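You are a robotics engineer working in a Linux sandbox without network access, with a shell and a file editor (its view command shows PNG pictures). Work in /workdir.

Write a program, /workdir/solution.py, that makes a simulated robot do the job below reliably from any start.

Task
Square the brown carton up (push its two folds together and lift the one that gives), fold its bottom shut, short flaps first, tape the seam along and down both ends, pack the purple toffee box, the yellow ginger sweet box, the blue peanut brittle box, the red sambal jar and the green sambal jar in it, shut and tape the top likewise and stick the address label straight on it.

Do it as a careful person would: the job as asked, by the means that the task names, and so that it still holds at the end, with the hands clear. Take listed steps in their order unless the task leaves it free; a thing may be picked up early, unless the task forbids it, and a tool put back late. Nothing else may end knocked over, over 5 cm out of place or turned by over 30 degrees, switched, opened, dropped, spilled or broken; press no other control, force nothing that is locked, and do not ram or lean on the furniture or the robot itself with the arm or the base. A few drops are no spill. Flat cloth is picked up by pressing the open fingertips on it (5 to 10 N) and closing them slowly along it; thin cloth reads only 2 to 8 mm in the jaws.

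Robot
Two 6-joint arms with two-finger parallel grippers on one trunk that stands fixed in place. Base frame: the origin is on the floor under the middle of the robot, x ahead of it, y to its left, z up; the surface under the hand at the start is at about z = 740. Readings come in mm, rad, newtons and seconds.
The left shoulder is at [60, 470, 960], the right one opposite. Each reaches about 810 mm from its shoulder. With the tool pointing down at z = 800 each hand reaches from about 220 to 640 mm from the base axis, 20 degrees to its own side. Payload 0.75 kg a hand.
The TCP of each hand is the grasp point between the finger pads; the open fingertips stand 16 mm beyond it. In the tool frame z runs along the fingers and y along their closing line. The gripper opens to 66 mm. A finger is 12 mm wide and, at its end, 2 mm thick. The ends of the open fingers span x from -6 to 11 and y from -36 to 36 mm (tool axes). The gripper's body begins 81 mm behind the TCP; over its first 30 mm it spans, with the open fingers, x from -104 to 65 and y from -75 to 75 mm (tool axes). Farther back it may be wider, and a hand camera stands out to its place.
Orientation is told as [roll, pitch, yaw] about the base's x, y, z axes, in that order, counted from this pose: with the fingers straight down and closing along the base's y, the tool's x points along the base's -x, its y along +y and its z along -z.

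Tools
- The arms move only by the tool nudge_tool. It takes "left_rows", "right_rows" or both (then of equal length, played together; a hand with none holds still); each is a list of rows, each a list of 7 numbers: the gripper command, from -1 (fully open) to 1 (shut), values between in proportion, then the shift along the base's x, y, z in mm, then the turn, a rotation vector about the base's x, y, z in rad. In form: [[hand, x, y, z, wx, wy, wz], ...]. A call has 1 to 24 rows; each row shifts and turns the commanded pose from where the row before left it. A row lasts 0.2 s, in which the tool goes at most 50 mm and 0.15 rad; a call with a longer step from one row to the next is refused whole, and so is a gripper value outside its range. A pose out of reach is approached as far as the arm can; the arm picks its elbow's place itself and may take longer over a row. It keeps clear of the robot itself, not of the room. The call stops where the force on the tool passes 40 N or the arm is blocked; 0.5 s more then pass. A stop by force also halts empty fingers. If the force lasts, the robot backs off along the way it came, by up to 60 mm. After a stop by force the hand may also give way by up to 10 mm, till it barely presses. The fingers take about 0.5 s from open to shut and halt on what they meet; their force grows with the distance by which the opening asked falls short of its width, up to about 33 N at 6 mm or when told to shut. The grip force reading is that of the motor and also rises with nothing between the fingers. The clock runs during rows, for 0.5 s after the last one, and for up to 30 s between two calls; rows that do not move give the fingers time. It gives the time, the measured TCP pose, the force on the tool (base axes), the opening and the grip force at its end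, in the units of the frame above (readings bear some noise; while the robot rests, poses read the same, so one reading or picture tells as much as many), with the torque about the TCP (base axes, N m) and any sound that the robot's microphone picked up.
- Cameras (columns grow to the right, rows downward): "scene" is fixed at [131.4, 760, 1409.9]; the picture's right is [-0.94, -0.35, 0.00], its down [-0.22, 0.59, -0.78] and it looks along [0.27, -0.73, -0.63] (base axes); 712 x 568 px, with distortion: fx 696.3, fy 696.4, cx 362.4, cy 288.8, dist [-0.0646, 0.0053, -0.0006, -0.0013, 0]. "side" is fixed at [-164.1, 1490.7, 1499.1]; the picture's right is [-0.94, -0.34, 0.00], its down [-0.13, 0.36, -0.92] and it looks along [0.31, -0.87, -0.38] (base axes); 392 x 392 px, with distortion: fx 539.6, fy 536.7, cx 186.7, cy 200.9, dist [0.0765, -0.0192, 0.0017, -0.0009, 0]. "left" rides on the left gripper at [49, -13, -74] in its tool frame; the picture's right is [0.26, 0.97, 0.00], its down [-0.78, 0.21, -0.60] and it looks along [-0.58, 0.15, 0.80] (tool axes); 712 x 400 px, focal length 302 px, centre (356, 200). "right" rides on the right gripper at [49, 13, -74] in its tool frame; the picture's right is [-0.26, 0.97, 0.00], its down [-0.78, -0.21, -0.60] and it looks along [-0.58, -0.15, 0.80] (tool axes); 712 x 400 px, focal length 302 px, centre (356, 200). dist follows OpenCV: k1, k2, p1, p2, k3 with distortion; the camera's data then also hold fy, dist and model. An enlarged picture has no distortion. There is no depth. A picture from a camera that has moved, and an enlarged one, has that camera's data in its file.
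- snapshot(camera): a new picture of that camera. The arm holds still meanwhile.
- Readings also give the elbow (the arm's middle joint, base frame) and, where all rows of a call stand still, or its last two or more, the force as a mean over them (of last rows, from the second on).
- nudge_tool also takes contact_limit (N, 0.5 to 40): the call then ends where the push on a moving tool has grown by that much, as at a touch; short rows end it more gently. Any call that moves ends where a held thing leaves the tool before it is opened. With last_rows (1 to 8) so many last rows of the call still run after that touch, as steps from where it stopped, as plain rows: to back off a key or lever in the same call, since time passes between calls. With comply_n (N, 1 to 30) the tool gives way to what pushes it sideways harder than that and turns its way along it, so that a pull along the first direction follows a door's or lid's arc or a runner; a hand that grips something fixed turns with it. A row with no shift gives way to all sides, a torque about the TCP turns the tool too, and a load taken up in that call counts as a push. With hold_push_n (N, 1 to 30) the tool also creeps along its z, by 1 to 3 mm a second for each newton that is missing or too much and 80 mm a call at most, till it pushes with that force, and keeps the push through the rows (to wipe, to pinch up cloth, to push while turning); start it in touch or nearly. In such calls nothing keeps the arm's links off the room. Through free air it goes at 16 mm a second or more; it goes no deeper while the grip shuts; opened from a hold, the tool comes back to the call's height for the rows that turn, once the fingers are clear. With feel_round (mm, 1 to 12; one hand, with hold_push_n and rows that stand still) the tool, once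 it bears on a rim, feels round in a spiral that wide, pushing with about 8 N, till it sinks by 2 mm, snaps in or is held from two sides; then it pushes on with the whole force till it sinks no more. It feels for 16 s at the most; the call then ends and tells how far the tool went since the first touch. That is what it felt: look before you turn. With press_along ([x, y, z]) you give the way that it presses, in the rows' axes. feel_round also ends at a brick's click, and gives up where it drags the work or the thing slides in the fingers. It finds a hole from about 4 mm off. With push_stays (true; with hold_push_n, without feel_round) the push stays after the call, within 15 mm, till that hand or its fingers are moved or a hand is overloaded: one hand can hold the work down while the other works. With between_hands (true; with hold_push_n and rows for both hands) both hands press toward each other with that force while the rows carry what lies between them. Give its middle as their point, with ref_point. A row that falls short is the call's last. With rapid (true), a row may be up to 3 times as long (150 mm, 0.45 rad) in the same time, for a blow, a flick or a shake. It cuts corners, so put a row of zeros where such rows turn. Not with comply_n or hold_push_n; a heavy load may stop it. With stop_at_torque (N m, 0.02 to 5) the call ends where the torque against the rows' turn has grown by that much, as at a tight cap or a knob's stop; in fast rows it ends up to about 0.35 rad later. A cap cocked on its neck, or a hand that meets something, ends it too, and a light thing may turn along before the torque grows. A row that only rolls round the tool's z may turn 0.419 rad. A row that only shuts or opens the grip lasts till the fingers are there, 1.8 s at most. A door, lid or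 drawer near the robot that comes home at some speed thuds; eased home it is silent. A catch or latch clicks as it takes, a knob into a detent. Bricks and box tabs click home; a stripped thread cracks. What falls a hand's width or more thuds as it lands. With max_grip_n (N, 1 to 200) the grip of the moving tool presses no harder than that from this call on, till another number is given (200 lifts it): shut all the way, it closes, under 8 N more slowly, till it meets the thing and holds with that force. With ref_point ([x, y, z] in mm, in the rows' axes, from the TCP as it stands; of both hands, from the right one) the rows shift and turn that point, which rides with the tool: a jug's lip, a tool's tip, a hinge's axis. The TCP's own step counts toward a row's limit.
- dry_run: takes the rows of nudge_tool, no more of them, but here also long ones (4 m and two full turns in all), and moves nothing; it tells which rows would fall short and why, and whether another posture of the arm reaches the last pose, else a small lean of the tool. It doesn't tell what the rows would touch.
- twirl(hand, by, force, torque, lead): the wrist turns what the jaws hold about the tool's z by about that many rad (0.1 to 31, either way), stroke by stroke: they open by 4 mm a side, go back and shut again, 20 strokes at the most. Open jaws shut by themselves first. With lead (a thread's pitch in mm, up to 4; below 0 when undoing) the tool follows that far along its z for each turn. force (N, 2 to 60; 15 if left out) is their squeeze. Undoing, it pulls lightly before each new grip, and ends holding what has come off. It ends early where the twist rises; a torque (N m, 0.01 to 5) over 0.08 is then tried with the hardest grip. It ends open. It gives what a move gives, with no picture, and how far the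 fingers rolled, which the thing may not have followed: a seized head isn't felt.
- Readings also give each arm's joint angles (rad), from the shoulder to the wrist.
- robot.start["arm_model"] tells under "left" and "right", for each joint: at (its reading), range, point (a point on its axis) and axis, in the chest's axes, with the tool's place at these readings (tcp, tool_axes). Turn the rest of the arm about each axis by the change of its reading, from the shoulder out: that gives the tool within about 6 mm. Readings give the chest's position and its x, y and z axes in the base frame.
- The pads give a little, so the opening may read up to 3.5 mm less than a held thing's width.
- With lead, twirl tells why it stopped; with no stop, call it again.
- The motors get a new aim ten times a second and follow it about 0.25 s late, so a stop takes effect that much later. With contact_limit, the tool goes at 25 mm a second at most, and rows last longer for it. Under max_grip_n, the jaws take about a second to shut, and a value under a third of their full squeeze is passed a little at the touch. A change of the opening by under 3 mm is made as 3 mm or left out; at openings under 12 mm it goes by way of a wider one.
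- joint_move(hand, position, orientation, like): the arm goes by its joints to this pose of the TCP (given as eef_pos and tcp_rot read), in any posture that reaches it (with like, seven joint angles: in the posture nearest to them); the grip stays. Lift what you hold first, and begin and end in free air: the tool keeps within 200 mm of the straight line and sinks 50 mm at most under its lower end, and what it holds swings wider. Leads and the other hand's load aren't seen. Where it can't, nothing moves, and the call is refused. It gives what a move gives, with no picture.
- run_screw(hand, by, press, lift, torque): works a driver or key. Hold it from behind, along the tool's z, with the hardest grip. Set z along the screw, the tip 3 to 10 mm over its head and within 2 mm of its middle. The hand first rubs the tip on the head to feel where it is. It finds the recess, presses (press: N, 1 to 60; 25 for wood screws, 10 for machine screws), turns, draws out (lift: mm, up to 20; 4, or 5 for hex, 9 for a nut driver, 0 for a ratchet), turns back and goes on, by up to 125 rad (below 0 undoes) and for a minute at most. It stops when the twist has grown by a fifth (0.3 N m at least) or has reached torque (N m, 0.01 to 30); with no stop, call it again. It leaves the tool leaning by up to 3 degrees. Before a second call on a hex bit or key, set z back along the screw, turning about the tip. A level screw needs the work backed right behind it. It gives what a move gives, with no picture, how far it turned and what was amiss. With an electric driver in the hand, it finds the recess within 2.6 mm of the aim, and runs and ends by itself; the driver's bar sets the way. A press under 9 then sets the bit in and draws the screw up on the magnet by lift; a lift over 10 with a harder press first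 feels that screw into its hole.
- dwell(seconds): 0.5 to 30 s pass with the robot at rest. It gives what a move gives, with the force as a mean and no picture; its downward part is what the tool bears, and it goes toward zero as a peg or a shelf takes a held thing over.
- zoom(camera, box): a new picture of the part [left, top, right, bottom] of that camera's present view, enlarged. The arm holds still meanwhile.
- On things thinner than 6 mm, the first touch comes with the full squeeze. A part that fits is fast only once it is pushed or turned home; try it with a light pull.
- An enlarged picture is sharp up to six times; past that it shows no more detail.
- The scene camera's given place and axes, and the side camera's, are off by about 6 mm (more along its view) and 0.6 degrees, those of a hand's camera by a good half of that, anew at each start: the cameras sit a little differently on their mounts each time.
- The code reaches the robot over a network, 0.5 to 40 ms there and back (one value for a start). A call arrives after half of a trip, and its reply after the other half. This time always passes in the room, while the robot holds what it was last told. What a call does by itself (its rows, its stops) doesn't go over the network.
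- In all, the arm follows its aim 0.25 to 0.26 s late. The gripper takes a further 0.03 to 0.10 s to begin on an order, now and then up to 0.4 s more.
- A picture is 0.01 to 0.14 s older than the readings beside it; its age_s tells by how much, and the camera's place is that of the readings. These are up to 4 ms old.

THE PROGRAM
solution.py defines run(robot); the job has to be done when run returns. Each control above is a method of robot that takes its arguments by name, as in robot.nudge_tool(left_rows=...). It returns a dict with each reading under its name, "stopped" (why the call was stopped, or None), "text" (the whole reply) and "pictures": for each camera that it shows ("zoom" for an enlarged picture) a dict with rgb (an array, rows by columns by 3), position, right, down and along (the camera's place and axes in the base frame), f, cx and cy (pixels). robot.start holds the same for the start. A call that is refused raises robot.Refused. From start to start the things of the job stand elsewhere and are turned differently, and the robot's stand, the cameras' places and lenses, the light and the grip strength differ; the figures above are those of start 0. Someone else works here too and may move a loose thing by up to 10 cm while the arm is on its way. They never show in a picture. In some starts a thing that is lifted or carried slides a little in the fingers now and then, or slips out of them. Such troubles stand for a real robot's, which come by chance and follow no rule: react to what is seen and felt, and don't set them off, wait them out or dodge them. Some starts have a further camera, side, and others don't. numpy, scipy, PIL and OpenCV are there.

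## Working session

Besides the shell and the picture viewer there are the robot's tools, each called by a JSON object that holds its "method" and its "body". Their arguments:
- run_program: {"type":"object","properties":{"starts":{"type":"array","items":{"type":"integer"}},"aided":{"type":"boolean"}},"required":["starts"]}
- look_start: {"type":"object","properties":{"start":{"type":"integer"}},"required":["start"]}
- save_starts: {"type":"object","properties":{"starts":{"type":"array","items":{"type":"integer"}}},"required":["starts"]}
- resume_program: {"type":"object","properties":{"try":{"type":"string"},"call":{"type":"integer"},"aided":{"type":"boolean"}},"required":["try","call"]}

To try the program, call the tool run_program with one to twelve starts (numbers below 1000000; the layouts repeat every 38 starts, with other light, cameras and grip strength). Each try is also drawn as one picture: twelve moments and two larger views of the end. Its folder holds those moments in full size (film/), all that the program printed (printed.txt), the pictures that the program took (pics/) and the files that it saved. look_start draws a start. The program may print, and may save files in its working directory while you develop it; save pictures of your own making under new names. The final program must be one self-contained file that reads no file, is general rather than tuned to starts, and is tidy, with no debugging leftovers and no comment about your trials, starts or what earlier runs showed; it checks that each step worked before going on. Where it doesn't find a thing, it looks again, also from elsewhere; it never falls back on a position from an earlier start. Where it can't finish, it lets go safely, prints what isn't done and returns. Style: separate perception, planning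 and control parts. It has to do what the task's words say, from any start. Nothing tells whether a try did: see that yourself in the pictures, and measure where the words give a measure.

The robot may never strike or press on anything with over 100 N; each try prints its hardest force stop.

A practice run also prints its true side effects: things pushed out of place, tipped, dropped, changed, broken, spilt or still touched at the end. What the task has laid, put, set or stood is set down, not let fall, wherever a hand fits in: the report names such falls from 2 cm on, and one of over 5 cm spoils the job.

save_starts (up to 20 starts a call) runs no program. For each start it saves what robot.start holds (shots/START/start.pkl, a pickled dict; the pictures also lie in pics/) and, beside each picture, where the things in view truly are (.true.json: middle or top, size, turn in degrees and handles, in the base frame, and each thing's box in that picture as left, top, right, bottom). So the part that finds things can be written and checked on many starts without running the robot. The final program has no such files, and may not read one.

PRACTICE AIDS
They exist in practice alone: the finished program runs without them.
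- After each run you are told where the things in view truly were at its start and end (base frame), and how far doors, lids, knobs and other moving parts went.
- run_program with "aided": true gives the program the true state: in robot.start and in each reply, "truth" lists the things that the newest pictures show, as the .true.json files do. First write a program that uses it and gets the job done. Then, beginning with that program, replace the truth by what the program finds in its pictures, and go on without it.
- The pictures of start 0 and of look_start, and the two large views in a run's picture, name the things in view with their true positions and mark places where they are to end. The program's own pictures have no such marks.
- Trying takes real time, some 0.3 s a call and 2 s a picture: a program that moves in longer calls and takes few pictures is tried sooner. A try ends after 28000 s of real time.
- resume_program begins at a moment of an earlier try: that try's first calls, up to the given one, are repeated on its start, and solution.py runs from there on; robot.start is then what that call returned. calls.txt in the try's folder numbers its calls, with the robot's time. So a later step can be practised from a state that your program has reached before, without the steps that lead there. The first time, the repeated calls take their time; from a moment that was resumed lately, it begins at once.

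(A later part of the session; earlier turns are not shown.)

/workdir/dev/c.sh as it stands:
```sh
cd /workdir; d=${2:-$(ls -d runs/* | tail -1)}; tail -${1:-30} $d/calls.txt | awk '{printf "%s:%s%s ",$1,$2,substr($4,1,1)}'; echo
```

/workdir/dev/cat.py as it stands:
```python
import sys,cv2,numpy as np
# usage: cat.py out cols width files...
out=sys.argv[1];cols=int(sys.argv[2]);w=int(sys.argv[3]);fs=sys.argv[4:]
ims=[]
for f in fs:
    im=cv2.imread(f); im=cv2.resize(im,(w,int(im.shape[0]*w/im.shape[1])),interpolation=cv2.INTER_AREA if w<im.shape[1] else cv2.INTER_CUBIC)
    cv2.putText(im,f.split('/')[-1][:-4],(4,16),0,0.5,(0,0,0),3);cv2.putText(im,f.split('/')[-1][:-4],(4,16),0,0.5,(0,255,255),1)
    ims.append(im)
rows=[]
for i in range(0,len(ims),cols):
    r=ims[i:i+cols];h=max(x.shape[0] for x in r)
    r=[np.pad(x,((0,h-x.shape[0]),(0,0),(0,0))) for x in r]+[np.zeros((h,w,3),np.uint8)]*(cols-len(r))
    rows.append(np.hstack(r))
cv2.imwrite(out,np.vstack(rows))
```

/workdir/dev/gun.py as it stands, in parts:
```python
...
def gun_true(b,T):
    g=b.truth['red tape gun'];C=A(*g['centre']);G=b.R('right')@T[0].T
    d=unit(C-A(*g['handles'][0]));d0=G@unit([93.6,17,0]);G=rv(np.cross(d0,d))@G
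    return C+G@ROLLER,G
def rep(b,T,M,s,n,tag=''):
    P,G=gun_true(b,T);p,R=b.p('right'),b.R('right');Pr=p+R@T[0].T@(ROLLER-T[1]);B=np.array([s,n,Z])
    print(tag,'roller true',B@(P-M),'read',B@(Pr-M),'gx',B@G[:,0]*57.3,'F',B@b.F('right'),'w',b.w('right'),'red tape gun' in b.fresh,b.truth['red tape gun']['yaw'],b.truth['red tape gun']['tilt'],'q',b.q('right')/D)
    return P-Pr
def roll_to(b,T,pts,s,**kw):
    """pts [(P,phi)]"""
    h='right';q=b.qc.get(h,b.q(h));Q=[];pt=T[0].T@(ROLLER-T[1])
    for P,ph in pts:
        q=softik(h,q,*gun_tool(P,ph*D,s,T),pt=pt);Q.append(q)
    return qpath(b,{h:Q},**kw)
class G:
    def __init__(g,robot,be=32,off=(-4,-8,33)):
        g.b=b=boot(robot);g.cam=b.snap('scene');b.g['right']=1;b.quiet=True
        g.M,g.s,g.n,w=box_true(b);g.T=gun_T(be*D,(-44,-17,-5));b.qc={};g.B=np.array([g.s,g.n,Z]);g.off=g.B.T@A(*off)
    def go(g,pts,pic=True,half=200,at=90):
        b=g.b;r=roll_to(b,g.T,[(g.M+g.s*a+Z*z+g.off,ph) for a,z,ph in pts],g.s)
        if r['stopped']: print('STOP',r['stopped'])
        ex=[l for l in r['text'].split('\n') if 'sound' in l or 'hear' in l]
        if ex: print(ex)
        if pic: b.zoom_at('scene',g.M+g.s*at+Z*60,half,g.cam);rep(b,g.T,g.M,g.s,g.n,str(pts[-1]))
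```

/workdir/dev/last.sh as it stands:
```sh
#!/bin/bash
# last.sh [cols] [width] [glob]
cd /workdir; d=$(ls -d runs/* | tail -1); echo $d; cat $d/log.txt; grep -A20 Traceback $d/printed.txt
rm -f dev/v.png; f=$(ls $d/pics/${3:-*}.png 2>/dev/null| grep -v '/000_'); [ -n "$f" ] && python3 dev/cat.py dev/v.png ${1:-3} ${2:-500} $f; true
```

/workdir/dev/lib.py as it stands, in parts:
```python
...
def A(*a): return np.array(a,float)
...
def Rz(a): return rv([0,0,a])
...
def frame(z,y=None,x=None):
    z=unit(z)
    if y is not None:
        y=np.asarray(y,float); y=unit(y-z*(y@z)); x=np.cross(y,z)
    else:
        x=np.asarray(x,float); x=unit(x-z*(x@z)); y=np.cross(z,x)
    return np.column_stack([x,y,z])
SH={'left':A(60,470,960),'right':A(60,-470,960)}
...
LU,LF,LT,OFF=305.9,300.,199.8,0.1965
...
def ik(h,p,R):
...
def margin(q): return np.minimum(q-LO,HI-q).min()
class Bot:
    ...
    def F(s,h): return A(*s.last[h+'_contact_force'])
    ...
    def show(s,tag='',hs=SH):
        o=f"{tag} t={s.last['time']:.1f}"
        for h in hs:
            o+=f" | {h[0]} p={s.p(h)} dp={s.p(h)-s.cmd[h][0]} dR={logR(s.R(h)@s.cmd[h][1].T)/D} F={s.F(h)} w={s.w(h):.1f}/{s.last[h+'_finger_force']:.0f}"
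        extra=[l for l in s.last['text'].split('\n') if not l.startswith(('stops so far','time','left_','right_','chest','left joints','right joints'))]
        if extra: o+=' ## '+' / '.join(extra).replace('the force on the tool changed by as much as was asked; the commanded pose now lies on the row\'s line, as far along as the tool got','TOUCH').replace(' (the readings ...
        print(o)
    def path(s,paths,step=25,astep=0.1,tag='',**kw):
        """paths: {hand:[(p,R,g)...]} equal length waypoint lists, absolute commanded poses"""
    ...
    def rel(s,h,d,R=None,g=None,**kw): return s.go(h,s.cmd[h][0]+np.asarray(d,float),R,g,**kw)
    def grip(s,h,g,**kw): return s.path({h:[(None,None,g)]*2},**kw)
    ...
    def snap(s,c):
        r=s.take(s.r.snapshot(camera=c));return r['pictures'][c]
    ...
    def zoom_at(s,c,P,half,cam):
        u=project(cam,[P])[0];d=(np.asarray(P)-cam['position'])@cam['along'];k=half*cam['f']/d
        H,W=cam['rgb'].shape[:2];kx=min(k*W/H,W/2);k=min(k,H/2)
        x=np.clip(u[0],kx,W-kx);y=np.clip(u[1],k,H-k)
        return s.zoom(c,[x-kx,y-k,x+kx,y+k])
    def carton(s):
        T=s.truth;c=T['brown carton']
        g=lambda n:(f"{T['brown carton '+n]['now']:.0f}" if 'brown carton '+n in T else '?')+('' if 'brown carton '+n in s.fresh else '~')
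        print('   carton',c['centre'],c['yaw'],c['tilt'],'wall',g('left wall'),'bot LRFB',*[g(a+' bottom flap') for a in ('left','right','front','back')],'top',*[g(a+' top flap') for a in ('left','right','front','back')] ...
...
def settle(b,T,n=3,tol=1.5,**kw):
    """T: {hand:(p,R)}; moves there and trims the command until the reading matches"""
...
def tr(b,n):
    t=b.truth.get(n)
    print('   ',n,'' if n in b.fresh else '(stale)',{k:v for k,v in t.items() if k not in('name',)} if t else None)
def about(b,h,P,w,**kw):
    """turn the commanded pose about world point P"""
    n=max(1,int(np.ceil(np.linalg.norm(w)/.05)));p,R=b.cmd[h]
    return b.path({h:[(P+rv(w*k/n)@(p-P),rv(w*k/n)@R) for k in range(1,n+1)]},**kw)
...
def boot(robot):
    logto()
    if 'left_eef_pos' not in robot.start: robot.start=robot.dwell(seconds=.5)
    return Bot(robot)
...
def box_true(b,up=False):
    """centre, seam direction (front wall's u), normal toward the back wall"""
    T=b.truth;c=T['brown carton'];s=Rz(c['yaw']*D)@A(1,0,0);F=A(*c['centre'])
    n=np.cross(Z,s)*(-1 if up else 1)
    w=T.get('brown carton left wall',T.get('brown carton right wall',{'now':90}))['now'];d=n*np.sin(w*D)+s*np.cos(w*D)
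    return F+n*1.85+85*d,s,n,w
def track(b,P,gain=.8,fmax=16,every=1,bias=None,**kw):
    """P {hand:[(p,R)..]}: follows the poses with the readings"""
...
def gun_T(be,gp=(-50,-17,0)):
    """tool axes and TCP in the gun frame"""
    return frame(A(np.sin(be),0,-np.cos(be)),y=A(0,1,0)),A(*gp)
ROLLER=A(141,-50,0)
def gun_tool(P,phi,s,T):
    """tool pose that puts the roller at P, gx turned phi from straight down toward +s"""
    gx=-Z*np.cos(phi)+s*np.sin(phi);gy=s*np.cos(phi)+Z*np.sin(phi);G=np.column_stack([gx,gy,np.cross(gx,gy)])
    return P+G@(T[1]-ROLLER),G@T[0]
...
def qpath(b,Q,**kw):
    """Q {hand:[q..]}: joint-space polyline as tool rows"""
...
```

```bash
cd /workdir; bash dev/last.sh 4 400 '*zoom' | cut -c1-250; bash dev/c.sh 16
```

```text
runs/051_start3
(140, 15, -20) roller true [137.3   3.7  23.9] read [133.9  -6.4  41.5] gx [-16.1   2.4 -54.9] F [ 2.1  2.4 -5.1] w 21.8 True 128.0 92 q [ 18.4   8.6  94.6  58.   39.6 131.3]
['heard: rip']
(105, 25, -20) roller true [135.5   4.4  29.2] read [123.3  -6.3  49.5] gx [-11.6   3.1 -56. ] F [ 5.4  2.9 -3.1] w 22.4 True 121.0 93 q [ 21.4   5.7  96.1  53.3  36.  136.3]
(105, 45, -20) roller true [136.5   2.3  39.6] read [121.3 -10.5  61.1] gx [-11.2   2.7 -56.1] F [ 3.6  0.7 -5.9] w 22.4 True 120.0 93 q [ 21.4   5.2  94.1  49.6  38.1 141. ]
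(105, 65, -20) roller true [109.8   5.8  66.5] read [101.4  -9.6  86.2] gx [-14.5   3.3 -55.3] F [-0.1  0.1 -4.5] w 21.8 True 123.0 93 q [ 22.9   4.5  90.9  47.   40.8 146.3]
(105, 75, -20) roller true [106.8   5.1  76. ] read [98.7 -9.2 95.5] gx [-14.9   2.8 -55.3] F [-0.5  0.3 -5.8] w 21.8 True 123.0 93 q [ 23.3   4.5  89.1  45.4  42.2 148.5]
['heard: rip']
(85, 45, -10) roller true [89.9 13.6 65.8] read [77.7 -4.4 80.3] gx [ -4.4   5.1 -56.9] F [ 1.   1.9 -0.3] w 21.8 True 88.0 95 q [ 33.2   0.7  93.7  30.2  31.9 156.8]
(50, 40, 0) roller true [90.1 11.7 67. ] read [ 79.5 -11.8  70.9] gx [ 15.1   6.6 -54.9] F [ 0.3 -2.7 -5.4] w 21.8 True -23.0 93 q [ 46.3  -0.6  93.8  -0.6  30.  169. ]
(50, 110, 0) roller true [ 90.7  12.1 137.9] read [ 78.8  -9.1 141.3] gx [ 15.3   5.9 -54.9] F [ 0.9 -2.5 -6.1] w 21.8 True -23.0 94 q [ 46.8   0.5  79.2  -1.9  43.3 170.2]
219:392.5n 220:392.6z 221:393.5n 222:393.5z 223:394.4n 224:394.4z 225:395.4n 226:395.4z 227:396.1n 228:396.2z 229:397.5n 230:397.5z 231:399.5n 232:399.5z 233:400.9n 234:400.9z 
```

View /workdir/dev/v.png

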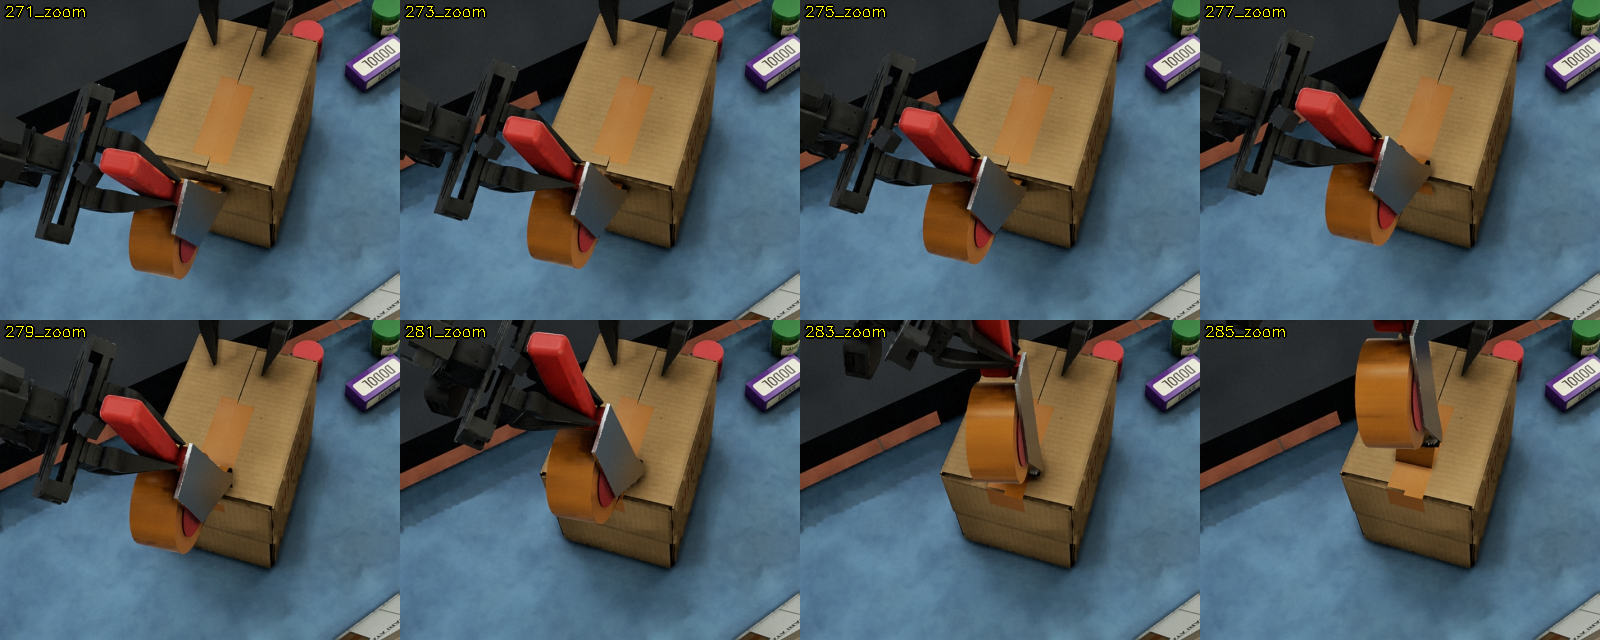

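```bash
cd /workdir/dev; cat > t1.py <<'E'
from lib import *
import itertools
W=[(165,-15,-22),(110,-15,-22),(110,70,-22),(80,67,-10),(40,67,5),(0,67,20),(-60,67,40),(-136,67,58),(-110,-5,58),(-150,-5,30)]
for flip in (0,1):
 for be in (20,32,45):
  T=gun_T(be*D,(-44,-17,-5))
  if flip: T=(T[0]@Rz(np.pi),T[1])
  res=[]
  for yaw,x,y in itertools.product(range(-100,41,10),range(320,461,20),range(-200,41,20)):
    s=Rz(yaw*D)@A(1,0,0);m=9
    for z0 in (876,794):
        prev=None
        for a,z,ph in W:
            p,R=gun_tool(A(x,y,z0)+s*a+Z*z,ph*D,s,T);S=ik('right',p,R)
            if not S: m=-9;break
            q=S[0]
            if prev is not None: q=prev+(q-prev+np.pi)%(2*np.pi)-np.pi
            prev=q;m=min(m,margin(q),abs(q[4])*1.5,(606-np.linalg.norm(p-R[:,2]*LT-SH['right']))/80)
        if m<0: break
    if m>0.15: res.append((yaw,x,y,round(m,2)))
  print('flip',flip,'be',be)
  for yaw in sorted({r[0] for r in res}):
    r=[t for t in res if t[0]==yaw];bst=max(r,key=lambda t:t[3]);r2=max(r,key=lambda t:t[2]+t[3]*100-abs(t[1]-380)*.1)
    print('  ',yaw,len(r),bst[1:],r2[1:],end=';')
  print()
E
python3 t1.py | sed 's/np.float64//g'
```

```text
flip 0 be 20

flip 0 be 32

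flip 0 be 45

flip 1 be 20

flip 1 be 32
   -70 8 (320, -200, (0.31)) (380, -200, (0.3));   -60 32 (320, -200, (0.51)) (380, -140, (0.23));   -50 55 (320, -120, (0.43)) (380, -80, (0.21));   -40 79 (340, -200, (0.49)) (380, -20, (0.25));   -30 83 (380, 0, (0.46)) (380, 40, (0.33));   -20 48 (360, -200, (0.47)) (320, 40, (0.39));   -10 13 (320, -180, (0.45)) (320, -60, (0.23));
flip 1 be 45
   -60 11 (380, -200, (0.4)) (380, -200, (0.4));   -50 32 (380, -200, (0.6)) (380, -140, (0.37));   -40 59 (360, -200, (0.7)) (400, -80, (0.42));   -30 48 (320, -160, (0.72)) (360, -20, (0.42));   -20 22 (320, -200, (0.58)) (320, -20, (0.24));   -10 2 (320, -200, (0.24)) (320, -180, (0.2));
```

```bash
cd /workdir; cat > solution.py <<'E'
import sys;sys.path.insert(0,'/workdir/dev')
from gun import *
def run(robot):
    b=boot(robot);cam=b.snap('scene');h='right';b.qc={}
    G=A(457,-500,769);gx=Rz(9*D)@A(1,0,0);gy=np.cross(Z,gx)
    be=35*D
    R=frame(-Z*np.cos(be)+gx*np.sin(be),y=-gy);P=G-gx*44-gy*17-Z*5
    q=ik(h,P-R[:,2]*80,R)[0];print(q/D,ik(h,P,R)[0]/D)
    b.g[h]=-1;qpath(b,{h:[q]});b.snap(h)
    settle(b,{h:(P,R)},n=2)
    b.grip(h,1);b.snap(h)
    b.rel(h,Z*120,step=10);b.snap(h);b.zoom_at('scene',G+Z*100,200,cam);tr(b,'red tape gun')
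    M,s,n,w=box_true(b);T=gun_T(38*D,(-44,-17,-5));T=(T[0]@Rz(np.pi),T[1])
    b.rel(h,Z*170);b.qc={}
    q=ik(h,*gun_tool(M+s*200+Z*90,-20*D,s,T))[0];print(q/D)
    qpath(b,{h:[q]});b.snap(h);b.snap('left');b.snap('scene');rep(b,T,M,s,n)
E
```

```text
(no output)
```

{"method": "resume_program", "body": {"try": "044_start3", "call": 172, "aided": true}}

```text
start 3: the program ran to its end; ended at 371 s after 18 calls; force stops 0; side effects: paket back bottom is still touched; paket front bottom is still touched; paket gun is still touched; picture: runs/052_start3/film.png
truly, at the start (base frame, mm): brown carton middle [414.0, -7.0, 742.0], turned -85.0 degrees; purple toffee box middle [335.0, 192.0, 756.0], turned -92.0 degrees; brown carton inside top [370.0, -11.0, 828.0], turned -85.0 degrees; yellow ginger sweet box middle [447.0, 317.0, 755.0], turned -151.0 degrees; blue peanut brittle box middle [524.0, 213.0, 757.0], turned 12.0 degrees; red sambal jar middle [260.0, 163.0, 770.0], turned -19.0 degrees; green sambal jar middle [258.0, 315.0, 770.0], turned 127.0 degrees; address label middle [623.0, -304.0, 815.0], turned -113.0 degrees; brown carton front bottom flap middle [321.0, -16.0, 742.0], turned to 0.0 degrees (shut 90.0, open 0.0); brown carton left bottom flap middle [321.0, 20.0, 749.0], turned to 0.0 degrees (shut 90.0, open 0.0); brown carton back bottom flap middle [337.0, -185.0, 752.0], turned to 0.0 degrees (shut 90.0, open 0.0); brown carton left wall middle [411.0, 28.0, 749.0], turned to 2.0 degrees (shut 90.0, open 0.0); brown carton back wall middle [430.0, -176.0, 752.0], turned to 178.0 degrees (shut 90.0, open 0.0); brown carton right bottom flap middle [344.0, -219.0, 745.0], turned to -0.0 degrees (shut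 90.0, open 0.0); brown carton right wall middle [433.0, -211.0, 745.0], turned to 2.0 degrees (shut 90.0, open 0.0); brown carton front top flap middle [507.0, 2.0, 742.0], turned to 0.0 degrees (shut 90.0, open 0.0)
truly, at the end (base frame, mm): brown carton middle [302.0, -93.0, 876.0], turned -46.0 degrees; purple toffee box middle [324.0, 254.0, 756.0], turned -82.0 degrees; brown carton inside top [365.0, -33.0, 921.0], turned -46.0 degrees; yellow ginger sweet box middle [447.0, 317.0, 755.0], turned -151.0 degrees; blue peanut brittle box middle [529.0, 245.0, 757.0], turned 3.0 degrees; red sambal jar middle [236.0, 169.0, 770.0], turned -17.0 degrees; green sambal jar middle [258.0, 315.0, 770.0], turned 127.0 degrees; address label middle [623.0, -304.0, 815.0], turned -113.0 degrees; brown carton left bottom flap middle [311.0, 20.0, 923.0], turned to 90.2 degrees (shut 90.0, open 0.0); red tape gun middle [577.0, -245.0, 1056.0], turned 105.0 degrees; brown carton front bottom flap middle [333.0, -63.0, 931.0], turned to 85.0 degrees (shut 90.0, open 0.0); brown carton left wall middle [282.0, 52.0, 876.0], turned to 87.7 degrees (shut 90.0, open 0.0); brown carton back bottom flap middle [400.0, -7.0, 927.0], turned to 90.3 degrees (shut 90.0, open 0.0); brown carton back wall middle [431.0, 23.0, 876.0], turned to 92.3 degrees (shut 90.0, open 0.0); brown carton right bottom flap middle [423.0, -91.0, 922.0], turned to 92.2 degrees (shut 90.0, open 0.0); brown carton front top flap middle [302.0, -94.0, 783.0], turned to -0.1 degrees (shut 90.0, open 0.0)
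truly, parts that move: brown carton front bottom flap turns from 90 (shut) to 0 (open) degrees: 0 at the start, 0 to 85 on the way, 85 at the end; brown carton left bottom flap turns from 90 (shut) to 0 (open) degrees: 0 at the start, 0 to 90.2 on the way, 90.2 at the end; brown carton back bottom flap turns from 90 (shut) to 0 (open) degrees: 0 at the start, 0 to 90.3 on the way, 90.3 at the end; brown carton left wall turns from 90 (shut) to 0 (open) degrees: 2 at the start, 2 to 87.7 on the way, 87.7 at the end; brown carton back wall turns from 90 (shut) to 0 (open) degrees: 178 at the start, 92.3 to 178 on the way, 92.3 at the end; brown carton right bottom flap turns from 90 (shut) to 0 (open) degrees: -0 at the start, -0 to 92.2 on the way, 92.2 at the end; brown carton right wall turns from 90 (shut) to 0 (open) degrees: 2 at the start, 2 to 2 on the way, 2 at the end; brown carton front top flap turns from 90 (shut) to 0 (open) degrees: 0 at the start, -0.1 to 0 on the way, -0.1 at the end
```

```bash
cd /workdir; bash dev/last.sh 4 400 | cut -c1-250; bash dev/c.sh 6
```

```text
runs/052_start3
[-21.7   2.2 149.6  99.1  17.3  54.5] [-16.4  22.1 141.4 137.1  21.2  19.6]
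 t=354.0 | r p=[ 374.9 -529.9  833.2] dp=[4.  1.  3.7] dR=[-0.2  1.1  0.7] F=[ 0.   0.3 -0.8] w=66.0/0
 t=355.3 | r p=[ 413.1 -523.6  765.6] dp=[-3.1  0.1  1.6] dR=[-0.1  2.   0.1] F=[-2.1 -0.1  1. ] w=66.0/0
 t=356.1 | r p=[ 418.9 -522.3  764.3] dp=[-0.1  1.4  1.7] dR=[0.  1.5 0.6] F=[-0.8  0.3  1. ] w=66.0/0
 t=356.8 | r p=[ 418.6 -523.5  764.1] dp=[2.  1.5 1.8] dR=[0.1 1.6 0.5] F=[1.  0.5 0.6] w=66.0/0
 t=358.1 | r p=[ 419.4 -525.2  764.5] dp=[ 2.8 -0.2  2.2] dR=[0.  1.1 0.1] F=[1.2 0.4 1.1] w=22.1/27
 t=361.0 | r p=[ 410.4 -522.8  869.7] dp=[ -6.2   2.2 -12.6] dR=[0.5 3.5 0.5] F=[-0.4 -0.3 -6. ] w=21.8/26
    red tape gun  {'centre': [448.0, -489.0, 861.0], 'size': [307.0, 125.0, 58.0], 'yaw': 12.0, 'tilt': 18, 'foot_top_z': [783.0, 939.0], 'handles': [[365.0, -525.0, 891.0]]}
 t=363.0 | r p=[ 415.5 -524.9 1035.7] dp=[ -1.1   0.1 -16.6] dR=[0.4 3.9 0.6] F=[ 0.6  0.5 -5.3] w=21.8/26
[ 11.4  15.9  71.8  45.1  58.2 -35.4]
 t=371.2 | r p=[ 578.7 -247.7 1113.1] dp=[  3.9  -4.3 -15.5] dR=[-1.   1.7 -0.4] F=[-3.6  0.3 -5.2] w=21.8/25
 roller true [210.   24.9  59.9] read [204.4  -4.9  75.5] gx [-15.8   8.  -54.5] F [-2.7 -2.4 -5.2] w 21.8 True 105.0 98 q [ 11.1  17.2  72.   44.2  58.5 -35. ]
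185:363.0n 186:368.3n 187:371.2n 188:371.2s 189:371.3s 190:371.3s 
```

View /workdir/dev/v.png

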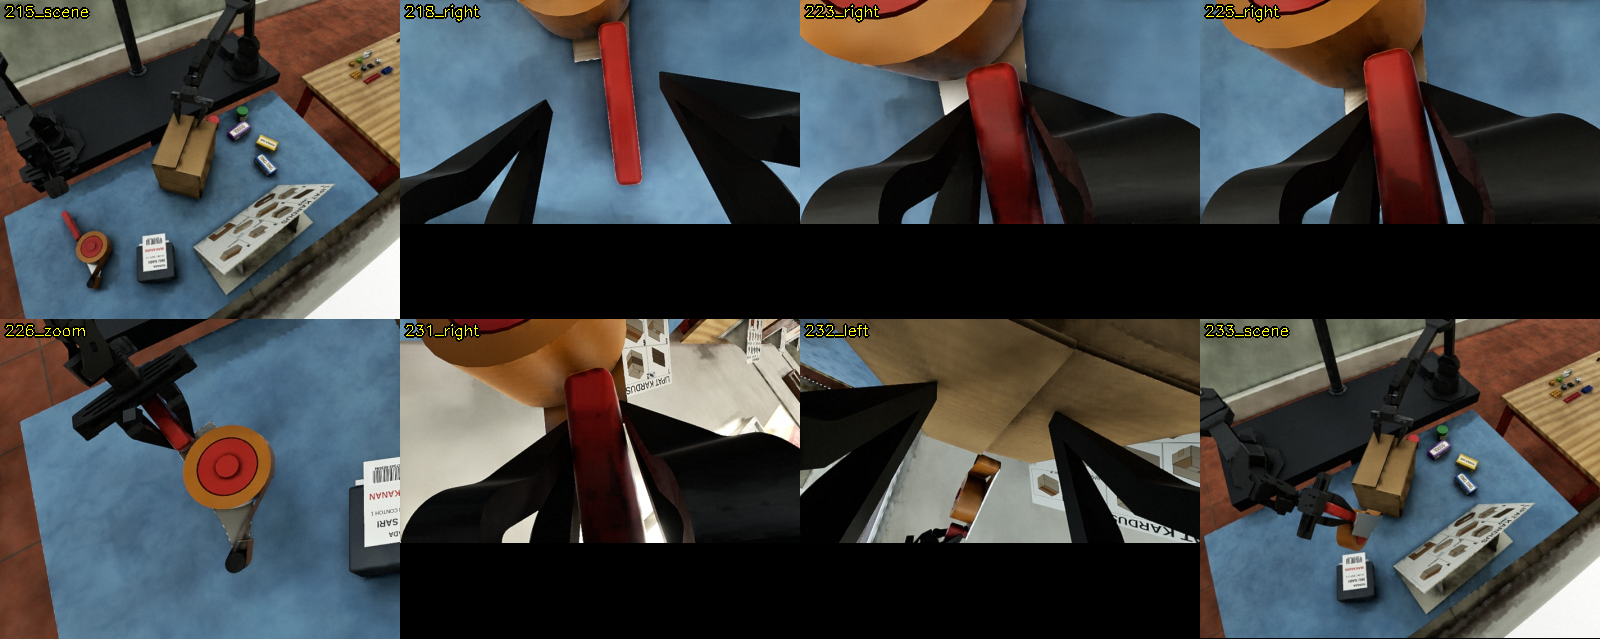

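```bash
cd /workdir; sed -i 's/g.T=gun_T(be\*D,(-44,-17,-5));/T=gun_T(be*D,(-44,-17,-5));g.T=(T[0]@Rz(np.pi),T[1]);/' dev/gun.py; cat > solution.py <<'E'
import sys;sys.path.insert(0,'/workdir/dev')
from gun import *
def run(robot):
    g=G(robot,46,(-4,0,25));go=g.go;b=g.b;M,s,n=g.M,g.s,g.n
    go([(180,60,-20),(160,20,-20),(145,15,-20)])
    go([(120,20,-20),(105,25,-20)])
    go([(105,35,-20),(105,45,-20)])
    go([(105,55,-20),(105,65,-20),(95,55,-15),(85,40,-10)])
    go([(60,40,0),(40,40,10)])
    h='left';b.quiet=False
    b.go(h,b.p(h)+Z*25,b.R(h));R=frame(-(Z+n*.7-s*.5),y=n);P=M-s*40+n*60+Z*54-R[:,2]*16
    b.go(h,P+Z*25,R,1);b.quiet=True;track(b,{h:[(P+Z*z,R) for z in (15,5,0,-3,-5)]},fmax=16);b.show()
    go([(20,40,18),(0,40,25),(-30,40,35)],at=0)
    go([(-60,40,45),(-100,40,55)],at=0)
    b.snap(h)
E
```

```text
(no output)
```

{"method": "resume_program", "body": {"try": "052_start3", "call": 187, "aided": true}}

```text
start 3: the program ran to its end; ended at 389 s after 23 calls; force stops 0; side effects: paket back bottom is still touched; paket gun is still touched; picture: runs/053_start3/film.png
truly, at the start (base frame, mm): brown carton middle [414.0, -7.0, 742.0], turned -85.0 degrees; purple toffee box middle [335.0, 192.0, 756.0], turned -92.0 degrees; brown carton inside top [370.0, -11.0, 828.0], turned -85.0 degrees; yellow ginger sweet box middle [447.0, 317.0, 755.0], turned -151.0 degrees; blue peanut brittle box middle [524.0, 213.0, 757.0], turned 12.0 degrees; red sambal jar middle [260.0, 163.0, 770.0], turned -19.0 degrees; green sambal jar middle [258.0, 315.0, 770.0], turned 127.0 degrees; address label middle [623.0, -304.0, 815.0], turned -113.0 degrees; brown carton front bottom flap middle [321.0, -16.0, 742.0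], turned to 0.0 degrees (shut 90.0, open 0.0); brown carton left bottom flap middle [321.0, 20.0, 749.0], turned to 0.0 degrees (shut 90.0, open 0.0); brown carton back bottom flap middle [337.0, -185.0, 752.0], turned to 0.0 degrees (shut 90.0, open 0.0); brown carton left wall middle [411.0, 28.0, 749.0], turned to 2.0 degrees (shut 90.0, open 0.0); brown carton back wall middle [430.0, -176.0, 752.0], turned to 178.0 degrees (shut 90.0, open 0.0); brown carton right bottom flap middle [344.0, -219.0, 745.0], turned to -0.0 degrees (shut 90.0, open 0.0); brown carton right wall middle [433.0, -211.0, 745.0], turned to 2.0 degrees (shut 90.0, open 0.0); brown carton front top flap middle [507.0, 2.0, 742.0], turned to 0.0 degrees (shut 90.0, open 0.0)
truly, at the end (base frame, mm): brown carton middle [324.0, -78.0, 876.0], turned -55.0 degrees; purple toffee box middle [324.0, 254.0, 756.0], turned -82.0 degrees; brown carton inside top [395.0, -28.0, 921.0], turned -55.0 degrees; yellow ginger sweet box middle [447.0, 317.0, 755.0], turned -151.0 degrees; blue peanut brittle box middle [529.0, 245.0, 757.0], turned 3.0 degrees; red sambal jar middle [236.0, 169.0, 770.0], turned -17.0 degrees; green sambal jar middle [258.0, 315.0, 770.0], turned 127.0 degrees; address label middle [623.0, -304.0, 815.0], turned -113.0 degrees; brown carton left bottom flap middle [350.0, 33.0, 923.0], turned to 90.3 degrees (shut 90.0, open 0.0); brown carton back bottom flap middle [434.0, -9.0, 927.0], turned to 90.3 degrees (shut 90.0, open 0.0); red tape gun middle [225.0, 93.0, 1060.0], turned -41.0 degrees; brown carton left wall middle [327.0, 69.0, 876.0], turned to 87.7 degrees (shut 90.0, open 0.0); brown carton front bottom flap middle [359.0, -53.0, 929.0], turned to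 87.2 degrees (shut 90.0, open 0.0); brown carton back wall middle [470.0, 16.0, 876.0], turned to 92.3 degrees (shut 90.0, open 0.0); brown carton right bottom flap middle [443.0, -95.0, 922.0], turned to 92.2 degrees (shut 90.0, open 0.0); brown carton left top flap middle [328.0, 68.0, 787.0], turned to 1.2 degrees (shut 90.0, open 0.0)
truly, parts that move: brown carton front bottom flap turns from 90 (shut) to 0 (open) degrees: 0 at the start, 0 to 87.2 on the way, 87.2 at the end; brown carton left bottom flap turns from 90 (shut) to 0 (open) degrees: 0 at the start, 0 to 90.3 on the way, 90.3 at the end; brown carton back bottom flap turns from 90 (shut) to 0 (open) degrees: 0 at the start, 0 to 90.3 on the way, 90.3 at the end; brown carton left wall turns from 90 (shut) to 0 (open) degrees: 2 at the start, 2 to 87.7 on the way, 87.7 at the end; brown carton back wall turns from 90 (shut) to 0 (open) degrees: 178 at the start, 92.3 to 178 on the way, 92.3 at the end; brown carton right bottom flap turns from 90 (shut) to 0 (open) degrees: -0 at the start, -0 to 92.2 on the way, 92.2 at the end; brown carton right wall turns from 90 (shut) to 0 (open) degrees: 2 at the start, 2 to 2 on the way, 2 at the end; brown carton front top flap turns from 90 (shut) to 0 (open) degrees: 0 at the start, -0.7 to 0 on the way, -0.7 at the end
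```

```bash
cd /workdir; bash dev/last.sh 4 400 '*[mt]' | cut -c1-250; bash dev/c.sh 26
```

```text
runs/053_start3
(145, 15, -20) roller true [146.7   8.3  15.1] read [140.6   2.4  32.1] gx [-15.7   1.9 -55.1] F [ 1.9  3.3 -4.5] w 21.8 True 128.0 92 q [ 18.7  15.9  79.1  39.6  55.6 -31.9]
(105, 25, -20) roller true [138.2  10.9  21.2] read [123.9   3.   39.9] gx [-11.6   3.  -56. ] F [ 5.3  3.2 -2.7] w 22.1 True 121.0 93 q [ 21.9  12.6  81.6  36.   52.5 -27.8]
['heard: rip']
(105, 45, -20) roller true [137.4   5.6  33.6] read [123.2  -0.6  52.5] gx [-12.    1.8 -56. ] F [ 3.7  0.8 -5.7] w 22.1 True 124.0 92 q [ 21.9  12.5  79.2  34.4  55.2 -25. ]
(85, 40, -10) roller true [130.6  15.8  57.5] read [111.7   9.1  69.9] gx [ -0.2   3.7 -57.2] F [5.6 4.1 2.4] w 22.4 True 42.0 94 q [ 31.4   7.7  79.6  18.2  50.  -15.1]
['heard: rip']
(40, 40, 10) roller true [44.2  4.2 69.9] read [35.   2.8 70.1] gx [ 14.6   0.6 -55.4] F [ 0.  -2.  -3.3] w 21.8 True -42.0 90 q [ 56.4   7.9  77.1 -18.4  53.3  12.1]
 t=379.6 | l p=[308.7  19.8 945.7] dp=[ -1.9   5.4 -24.9] dR=[2.5 1.5 0.2] F=[ 1.  -3.3  3.5] w=66.0/0
 t=381.3 | l p=[378.2  54.  942.6] dp=[ -5.9   8.5 -24.5] dR=[ 3.6  1.6 -0.9] F=[-2.4  2.8  0.9] w=0.0/20
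 t=384.9 | l p=[387.4  44.6 941.7] dp=[ 3.4 10.4 -9.7] dR=[ 2.   0.9 -0.4] F=[-3.4  5.1 11.6] w=0.0/20 | r p=[ 397.5  -55.2 1133.5] dp=[1.3 3.  4.6] dR=[-0.3 -0.5  1.5] F=[-0.1 -1.5 -2.9] w=21.8/26
(-30, 40, 35) roller true [-33.9   6.9  74.7] read [-36.9   1.6  65.4] gx [ 36.6   2.4 -44. ] F [ 2.3 -2.1 -6.1] w 21.8 True -42.0 90 q [ 81.2  27.2  56.8 -49.2  74.9  23.6]
['heard: snap']
(-100, 40, 55) roller true [-96.2  -4.6  68.3] read [-97.   -6.2  55.8] gx [ 48.8   4.6 -29.6] F [-1.2  1.7 -3.4] w 21.8 True -41.0 91 q [ 93.7  55.2  21.7 -64.5  92.4  11.6]
185:363.0n 186:368.3n 187:371.2n 188:371.2s 189:373.0n 190:373.0z 191:373.9n 192:374.0z 193:374.9n 194:374.9z 195:376.7n 196:376.7z 197:378.8n 198:378.8z 199:379.6n 200:381.3n 201:382.0n 202:382.7n 203:383.4n 204:384.1n 205:384.9n 206:387.0n 207:387.0z 208:389.3n 209:389.3z 210:389.3s 
```

View /workdir/dev/v.png

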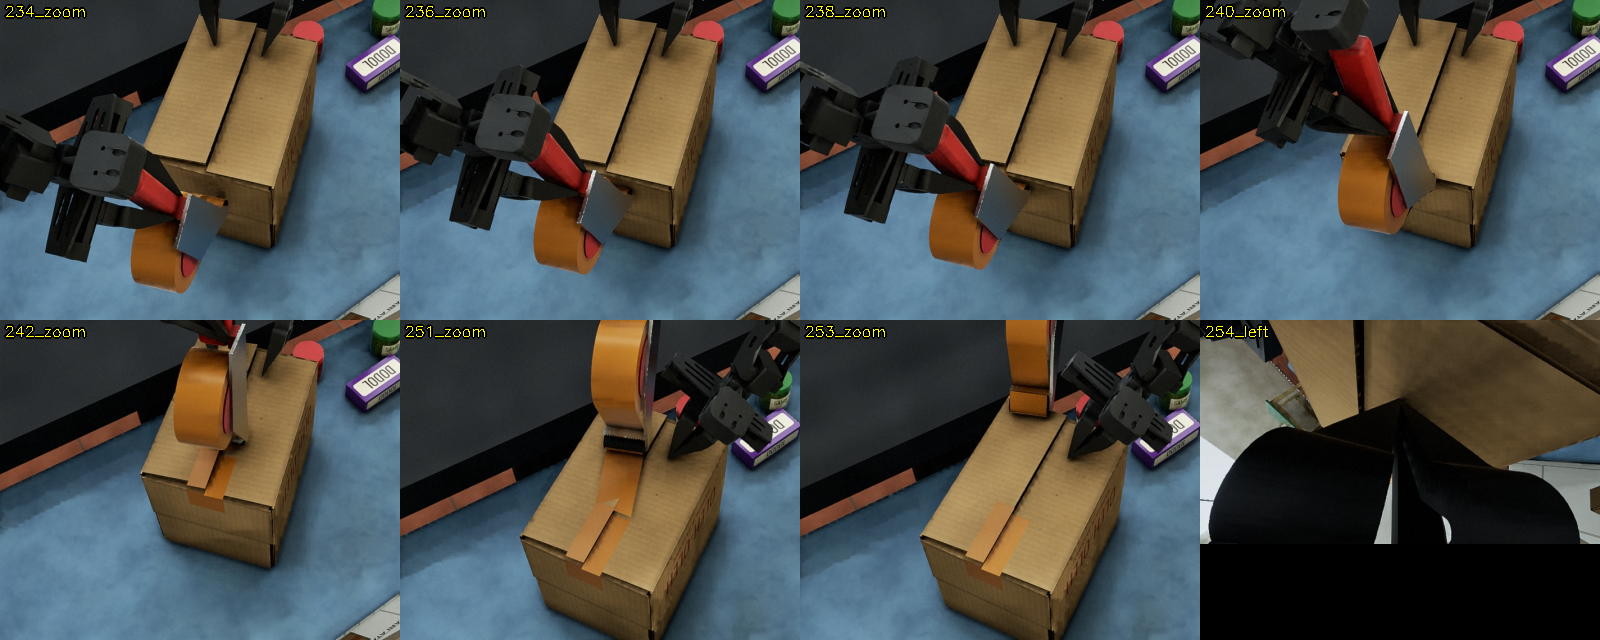

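```bash
cd /workdir; cat >> dev/gun.py <<'E'
def heard(r): return ' '.join(l for l in r['text'].split('\n') if l.startswith('heard'))
class G2(G):
    bias=np.zeros(3);ot=A(4,5,-15);dz=15.
    def read(g):
        b=g.b;return g.B@(b.p('right')+b.R('right')@g.T[0].T@(ROLLER-g.T[1])-g.M)+g.ot
    def step(g,a,z,ph,ds=0,top=False,pic=False,free=False):
        """ds: push along s; top: push down"""
        b=g.b;t=A(a,0,z);c=t-g.ot+g.bias+A(ds,0,-g.dz if top else 0)
        r=roll_to(b,g.T,[(g.M+g.B.T@c,ph)],g.s);e=t-g.read();F=g.B@b.F('right')
        if ds: e[0]=0
        if top: e[2]=0;g.dz=np.clip(g.dz+np.clip((2-ph*.05-F[2])*.9,-5,6),-10,45)
        g.bias=g.bias+np.clip(e*.6,-8,8)
        print(f'{a},{z},{ph} rd',g.read(),'F',F,'bias',g.bias,f'dz {g.dz:.0f} w',b.w('right'),heard(r),r['stopped'] or '')
        if pic: b.zoom_at('scene',g.M+Z*60,220,g.cam);P,Gm=gun_true(b,g.T);print('    true',g.B@(P-g.M),g.B@Gm[:,0]*57.3);b.carton()
def lift(b,h,dz):
    z=b.p(h)[2]+dz
    for i in range(10):
        e=z-b.p(h)[2]
        if e<3: break
        b.rel(h,Z*min(e*1.2+8,30))
E
cat > solution.py <<'E'
import sys;sys.path.insert(0,'/workdir/dev')
from gun import *
def run(robot):
    b=boot(robot);h='left';b.cmd[h]=(b.p(h)-Z*40,b.R(h));b.quiet=True
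    about(b,h,b.p(h),Z*18*D);b.snap('scene');b.carton();about(b,h,b.p(h),-Z*3*D);c=b.cmd[h];robot.start=b.last
    g=G2(robot,46);b=g.b;b.cmd[h]=c;M,s,n=g.M,g.s,g.n;st=g.step;b.carton()
    st(185,60,-25);st(170,10,-25);st(160,-10,-25);st(155,-12,-25,pic=True)
    st(137,-12,-25,-15)
    for z in (-12,-4,4,12,20,32,44,54): st(137,z,-25,-32)
    st(134,62,-22,-22);st(126,68,-18,-10,True);st(112,67,-12,0,True,pic=True)
    for a in (95,75,55,35): st(a,67,-8,0,True)
    lift(b,h,22);R=frame(-(Z+n*.7-s*.5),y=n);P=M+s*0+n*62+Z*54-R[:,2]*16
    bias={h:b.cmd[h][0]-b.p(h)};b.go(h,P+Z*25+bias[h],R,1);track(b,{h:[(P+Z*z,R) for z in (20,10,0,-3,-5,-5,-5)]},fmax=16,bias=bias);b.show()
    for a,ph in ((10,0),(-15,5),(-40,10),(-65,15),(-90,22),(-110,30)): st(a,67,ph,0,True,pic=a<-100)
E
```

```text
(no output)
```

{"method": "resume_program", "body": {"try": "052_start3", "call": 187, "aided": true}}

```text
start 3: the program ran to its end; ended at 406 s after 43 calls; force stops 0; side effects: paket gun is still touched; paket back bottom is still touched; paket front bottom is still touched; picture: runs/054_start3/film.png
truly, at the start (base frame, mm): brown carton middle [414.0, -7.0, 742.0], turned -85.0 degrees; purple toffee box middle [335.0, 192.0, 756.0], turned -92.0 degrees; brown carton inside top [370.0, -11.0, 828.0], turned -85.0 degrees; yellow ginger sweet box middle [447.0, 317.0, 755.0], turned -151.0 degrees; blue peanut brittle box middle [524.0, 213.0, 757.0], turned 12.0 degrees; red sambal jar middle [260.0, 163.0, 770.0], turned -19.0 degrees; green sambal jar middle [258.0, 315.0, 770.0], turned 127.0 degrees; address label middle [623.0, -304.0, 815.0], turned -113.0 degrees; brown carton front bottom flap middle [321.0, -16.0, 742.0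], turned to 0.0 degrees (shut 90.0, open 0.0); brown carton left bottom flap middle [321.0, 20.0, 749.0], turned to 0.0 degrees (shut 90.0, open 0.0); brown carton back bottom flap middle [337.0, -185.0, 752.0], turned to 0.0 degrees (shut 90.0, open 0.0); brown carton left wall middle [411.0, 28.0, 749.0], turned to 2.0 degrees (shut 90.0, open 0.0); brown carton back wall middle [430.0, -176.0, 752.0], turned to 178.0 degrees (shut 90.0, open 0.0); brown carton right bottom flap middle [344.0, -219.0, 745.0], turned to -0.0 degrees (shut 90.0, open 0.0); brown carton right wall middle [433.0, -211.0, 745.0], turned to 2.0 degrees (shut 90.0, open 0.0); brown carton front top flap middle [507.0, 2.0, 742.0], turned to 0.0 degrees (shut 90.0, open 0.0)
truly, at the end (base frame, mm): brown carton middle [310.0, 74.0, 876.0], turned -76.0 degrees; brown carton inside top [395.0, 95.0, 921.0], turned -76.0 degrees; yellow ginger sweet box middle [447.0, 317.0, 755.0], turned -151.0 degrees; blue peanut brittle box middle [529.0, 245.0, 757.0], turned 3.0 degrees; red sambal jar middle [231.0, 186.0, 770.0], turned -11.0 degrees; green sambal jar middle [258.0, 315.0, 770.0], turned 127.0 degrees; address label middle [623.0, -304.0, 815.0], turned -113.0 degrees; brown carton right bottom flap middle [416.0, 16.0, 922.0], turned to 92.1 degrees (shut 90.0, open 0.0); red tape gun middle [249.0, 63.0, 1077.0], turned -62.0 degrees; brown carton back bottom flap middle [442.0, 101.0, 944.0], turned to 66.9 degrees (shut 90.0, open 0.0); brown carton front bottom flap middle [342.0, 82.0, 955.0], turned to 49.8 degrees (shut 90.0, open 0.0); brown carton right wall middle [425.0, -26.0, 876.0], turned to 87.8 degrees (shut 90.0, open 0.0); brown carton back wall middle [480.0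, 110.0, 876.0], turned to 92.2 degrees (shut 90.0, open 0.0); brown carton left bottom flap middle [375.0, 168.0, 924.0], turned to 88.8 degrees (shut 90.0, open 0.0); brown carton right top flap middle [425.0, -26.0, 787.0], turned to 0.0 degrees (shut 90.0, open 0.0); brown carton front top flap middle [313.0, 75.0, 783.0], turned to 3.0 degrees (shut 90.0, open 0.0)
truly, parts that move: brown carton front bottom flap turns from 90 (shut) to 0 (open) degrees: 0 at the start, 0 to 85.5 on the way, 49.8 at the end; brown carton left bottom flap turns from 90 (shut) to 0 (open) degrees: 0 at the start, 0 to 92 on the way, 88.8 at the end; brown carton back bottom flap turns from 90 (shut) to 0 (open) degrees: 0 at the start, 0 to 90.4 on the way, 66.9 at the end; brown carton left wall turns from 90 (shut) to 0 (open) degrees: 2 at the start, 2 to 92.1 on the way, 92.1 at the end; brown carton back wall turns from 90 (shut) to 0 (open) degrees: 178 at the start, 87.9 to 178 on the way, 92.2 at the end; brown carton right bottom flap turns from 90 (shut) to 0 (open) degrees: -0 at the start, -0 to 92.2 on the way, 92.1 at the end; brown carton right wall turns from 90 (shut) to 0 (open) degrees: 2 at the start, 2 to 92.1 on the way, 87.8 at the end; brown carton front top flap turns from 90 (shut) to 0 (open) degrees: 0 at the start, -1.3 to 3 on the way, 3 at the end
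```

```bash
cd /workdir; bash dev/last.sh 3 500 '*[mt]' | cut -c1-250; bash dev/c.sh 4
```

```text
runs/054_start3
   carton [303.0, -93.0, 876.0] -46.0 90 wall 90 bot LRFB 90 92 84 90 top 1 ?~ -1~ ?~
185,60,-25 rd [185.7   1.4  60.5] F [-1.5 -4.  -5.7] bias [-0.4 -0.9 -0.3] dz 15 w 21.8  
170,10,-25 rd [170.2   1.    5.2] F [ 1.6  2.5 -4.4] bias [-0.5 -1.5  2.6] dz 15 w 21.8  
160,-10,-25 rd [158.9  -1.3 -15.9] F [ 1.7  3.9 -3.8] bias [ 0.2 -0.7  6.1] dz 15 w 21.8  
155,-12,-25 rd [155.4  -0.4 -13.8] F [ 2.4  3.6 -3.4] bias [-0.1 -0.4  7.2] dz 15 w 21.8  
    true [155.6  -1.  -17.7] [-20.5   1.9 -53.5]
   carton [303.0, -93.0, 876.0] -46.0 90 wall 90 bot LRFB 90 92 84 90 top 1 ?~ -1~ ?~
137,-12,-25 rd [133.8   0.6 -12.1] F [ 4.5  3.2 -4.3] bias [-0.1 -0.8  7.3] dz 15 w 21.8  
137,-12,-25 rd [128.2   1.5 -13.5] F [ 5.5  3.3 -4.1] bias [-0.1 -1.7  8.2] dz 15 w 22.4  
137,-4,-25 rd [127.   -3.1 -10.9] F [ 4.8  1.5 -6. ] bias [-0.1  0.2 12.4] dz 15 w 22.1  
137,4,-25 rd [126.1  -2.    0.2] F [ 4.5 -0.1 -5.7] bias [-0.1  1.4 14.6] dz 15 w 22.1  
137,12,-25 rd [125.6  -0.6  11.1] F [ 5.  -0.6 -6. ] bias [-0.1  1.7 15.2] dz 15 w 22.4  
137,20,-25 rd [125.4  -0.1  18.9] F [ 4.  -0.6 -5.8] bias [-0.1  1.8 15.9] dz 15 w 22.4  
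137,32,-25 rd [125.3   0.8  30.8] F [ 4.5  1.2 -5.9] bias [-0.1  1.3 16.6] dz 15 w 22.4  
137,44,-25 rd [124.9   0.3  43.2] F [ 3.4  0.5 -5.4] bias [-0.1  1.2 17. ] dz 15 w 22.4  
137,54,-25 rd [124.7   1.2  54.9] F [ 3.3  0.3 -5.1] bias [-0.1  0.5 16.5] dz 15 w 22.4 heard: rip 
134,62,-22 rd [117.5   3.1  65.6] F [ 1.2 -0.5 -5. ] bias [-0.1 -1.4 14.3] dz 15 w 22.4  
126,68,-18 rd [119.5   3.7  62.5] F [ 1.4  4.3 -1.2] bias [-0.1 -3.6 14.3] dz 19 w 22.1  
112,67,-12 rd [119.6   2.2  58.5] F [ 2.9  3.9 -1.2] bias [-4.7 -4.9 14.3] dz 22 w 21.8  
    true [129.6   6.1  58.8] [ -5.7   3.  -56.9]
   carton [303.0, -93.0, 876.0] -46.0 90 wall 90 bot LRFB 91 92 84 90 top 1 ?~ -1~ ?~
95,67,-8 rd [114.6   0.9  56.4] F [ 5.2  3.6 -0.9] bias [-12.7  -5.5  14.3] dz 25 w 22.1  
75,67,-8 rd [96.2  4.5 57.9] F [6.8 4.6 1. ] bias [-20.7  -8.2  14.3] dz 26 w 24.1  
55,67,-8 rd [90.5  5.  56.6] F [9.4 6.  0.9] bias [-28.7 -11.2  14.3] dz 28 w 24.8  
35,67,-8 rd [68.   5.  56.9] F [11.4  5.6  1.7] bias [-36.7 -14.2  14.3] dz 28 w 28.4  
 t=399.6 | l p=[411.4  17.9 959.1] dp=[ 4.3 -4.6 49.6] dR=[-0.8  0.2  0.9] F=[ 5.6 -8.9 19.1] w=0.0/20 | r p=[ 403.3  -82.3 1126.7] dp=[3.7 1.7 3.5] dR=[-0.3 -0.9  0.6] F=[ 0.5  0.2 -3.2] w=22.1/26
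10,67,0 rd [ -2.5 -12.1  52.1] F [ 5.9 -4.4 -4.3] bias [-29.2  -6.9  14.3] dz 34 w 22.1  
-15,67,5 rd [-25.9  -4.7  46.9] F [ 2.6 -4.2 -4.1] bias [-22.6  -4.1  14.3] dz 39 w 23.1  
-40,67,10 rd [-65.   -4.2  41.4] F [ 1.6 -3.9 -5.9] bias [-14.6  -1.6  14.3] dz 45 w 21.8 heard: snap 
-65,67,15 rd [-82.3  -2.5  35.4] F [ 2.  -3.  -6.1] bias [-6.6 -0.1 14.3] dz 45 w 21.8  
-90,67,22 rd [-99.4   1.3  35.7] F [ 3.4 -3.1 -5.8] bias [-1.  -0.8 14.3] dz 45 w 21.8  
-110,67,30 rd [-114.4    0.7   36.5] F [ 3.6 -3.8 -6. ] bias [ 1.7 -1.2 14.3] dz 45 w 21.8  
    true [-110.2  -40.8   58.5] [ 32.6  -9.3 -46.2]
   carton [310.0, 74.0, 876.0] -76.0 90 wall 92~ bot LRFB 89 92 50 67 top 1~ 0 -1~ ?~
227:403.7n 228:404.8n 229:406.0n 230:406.0z 
```

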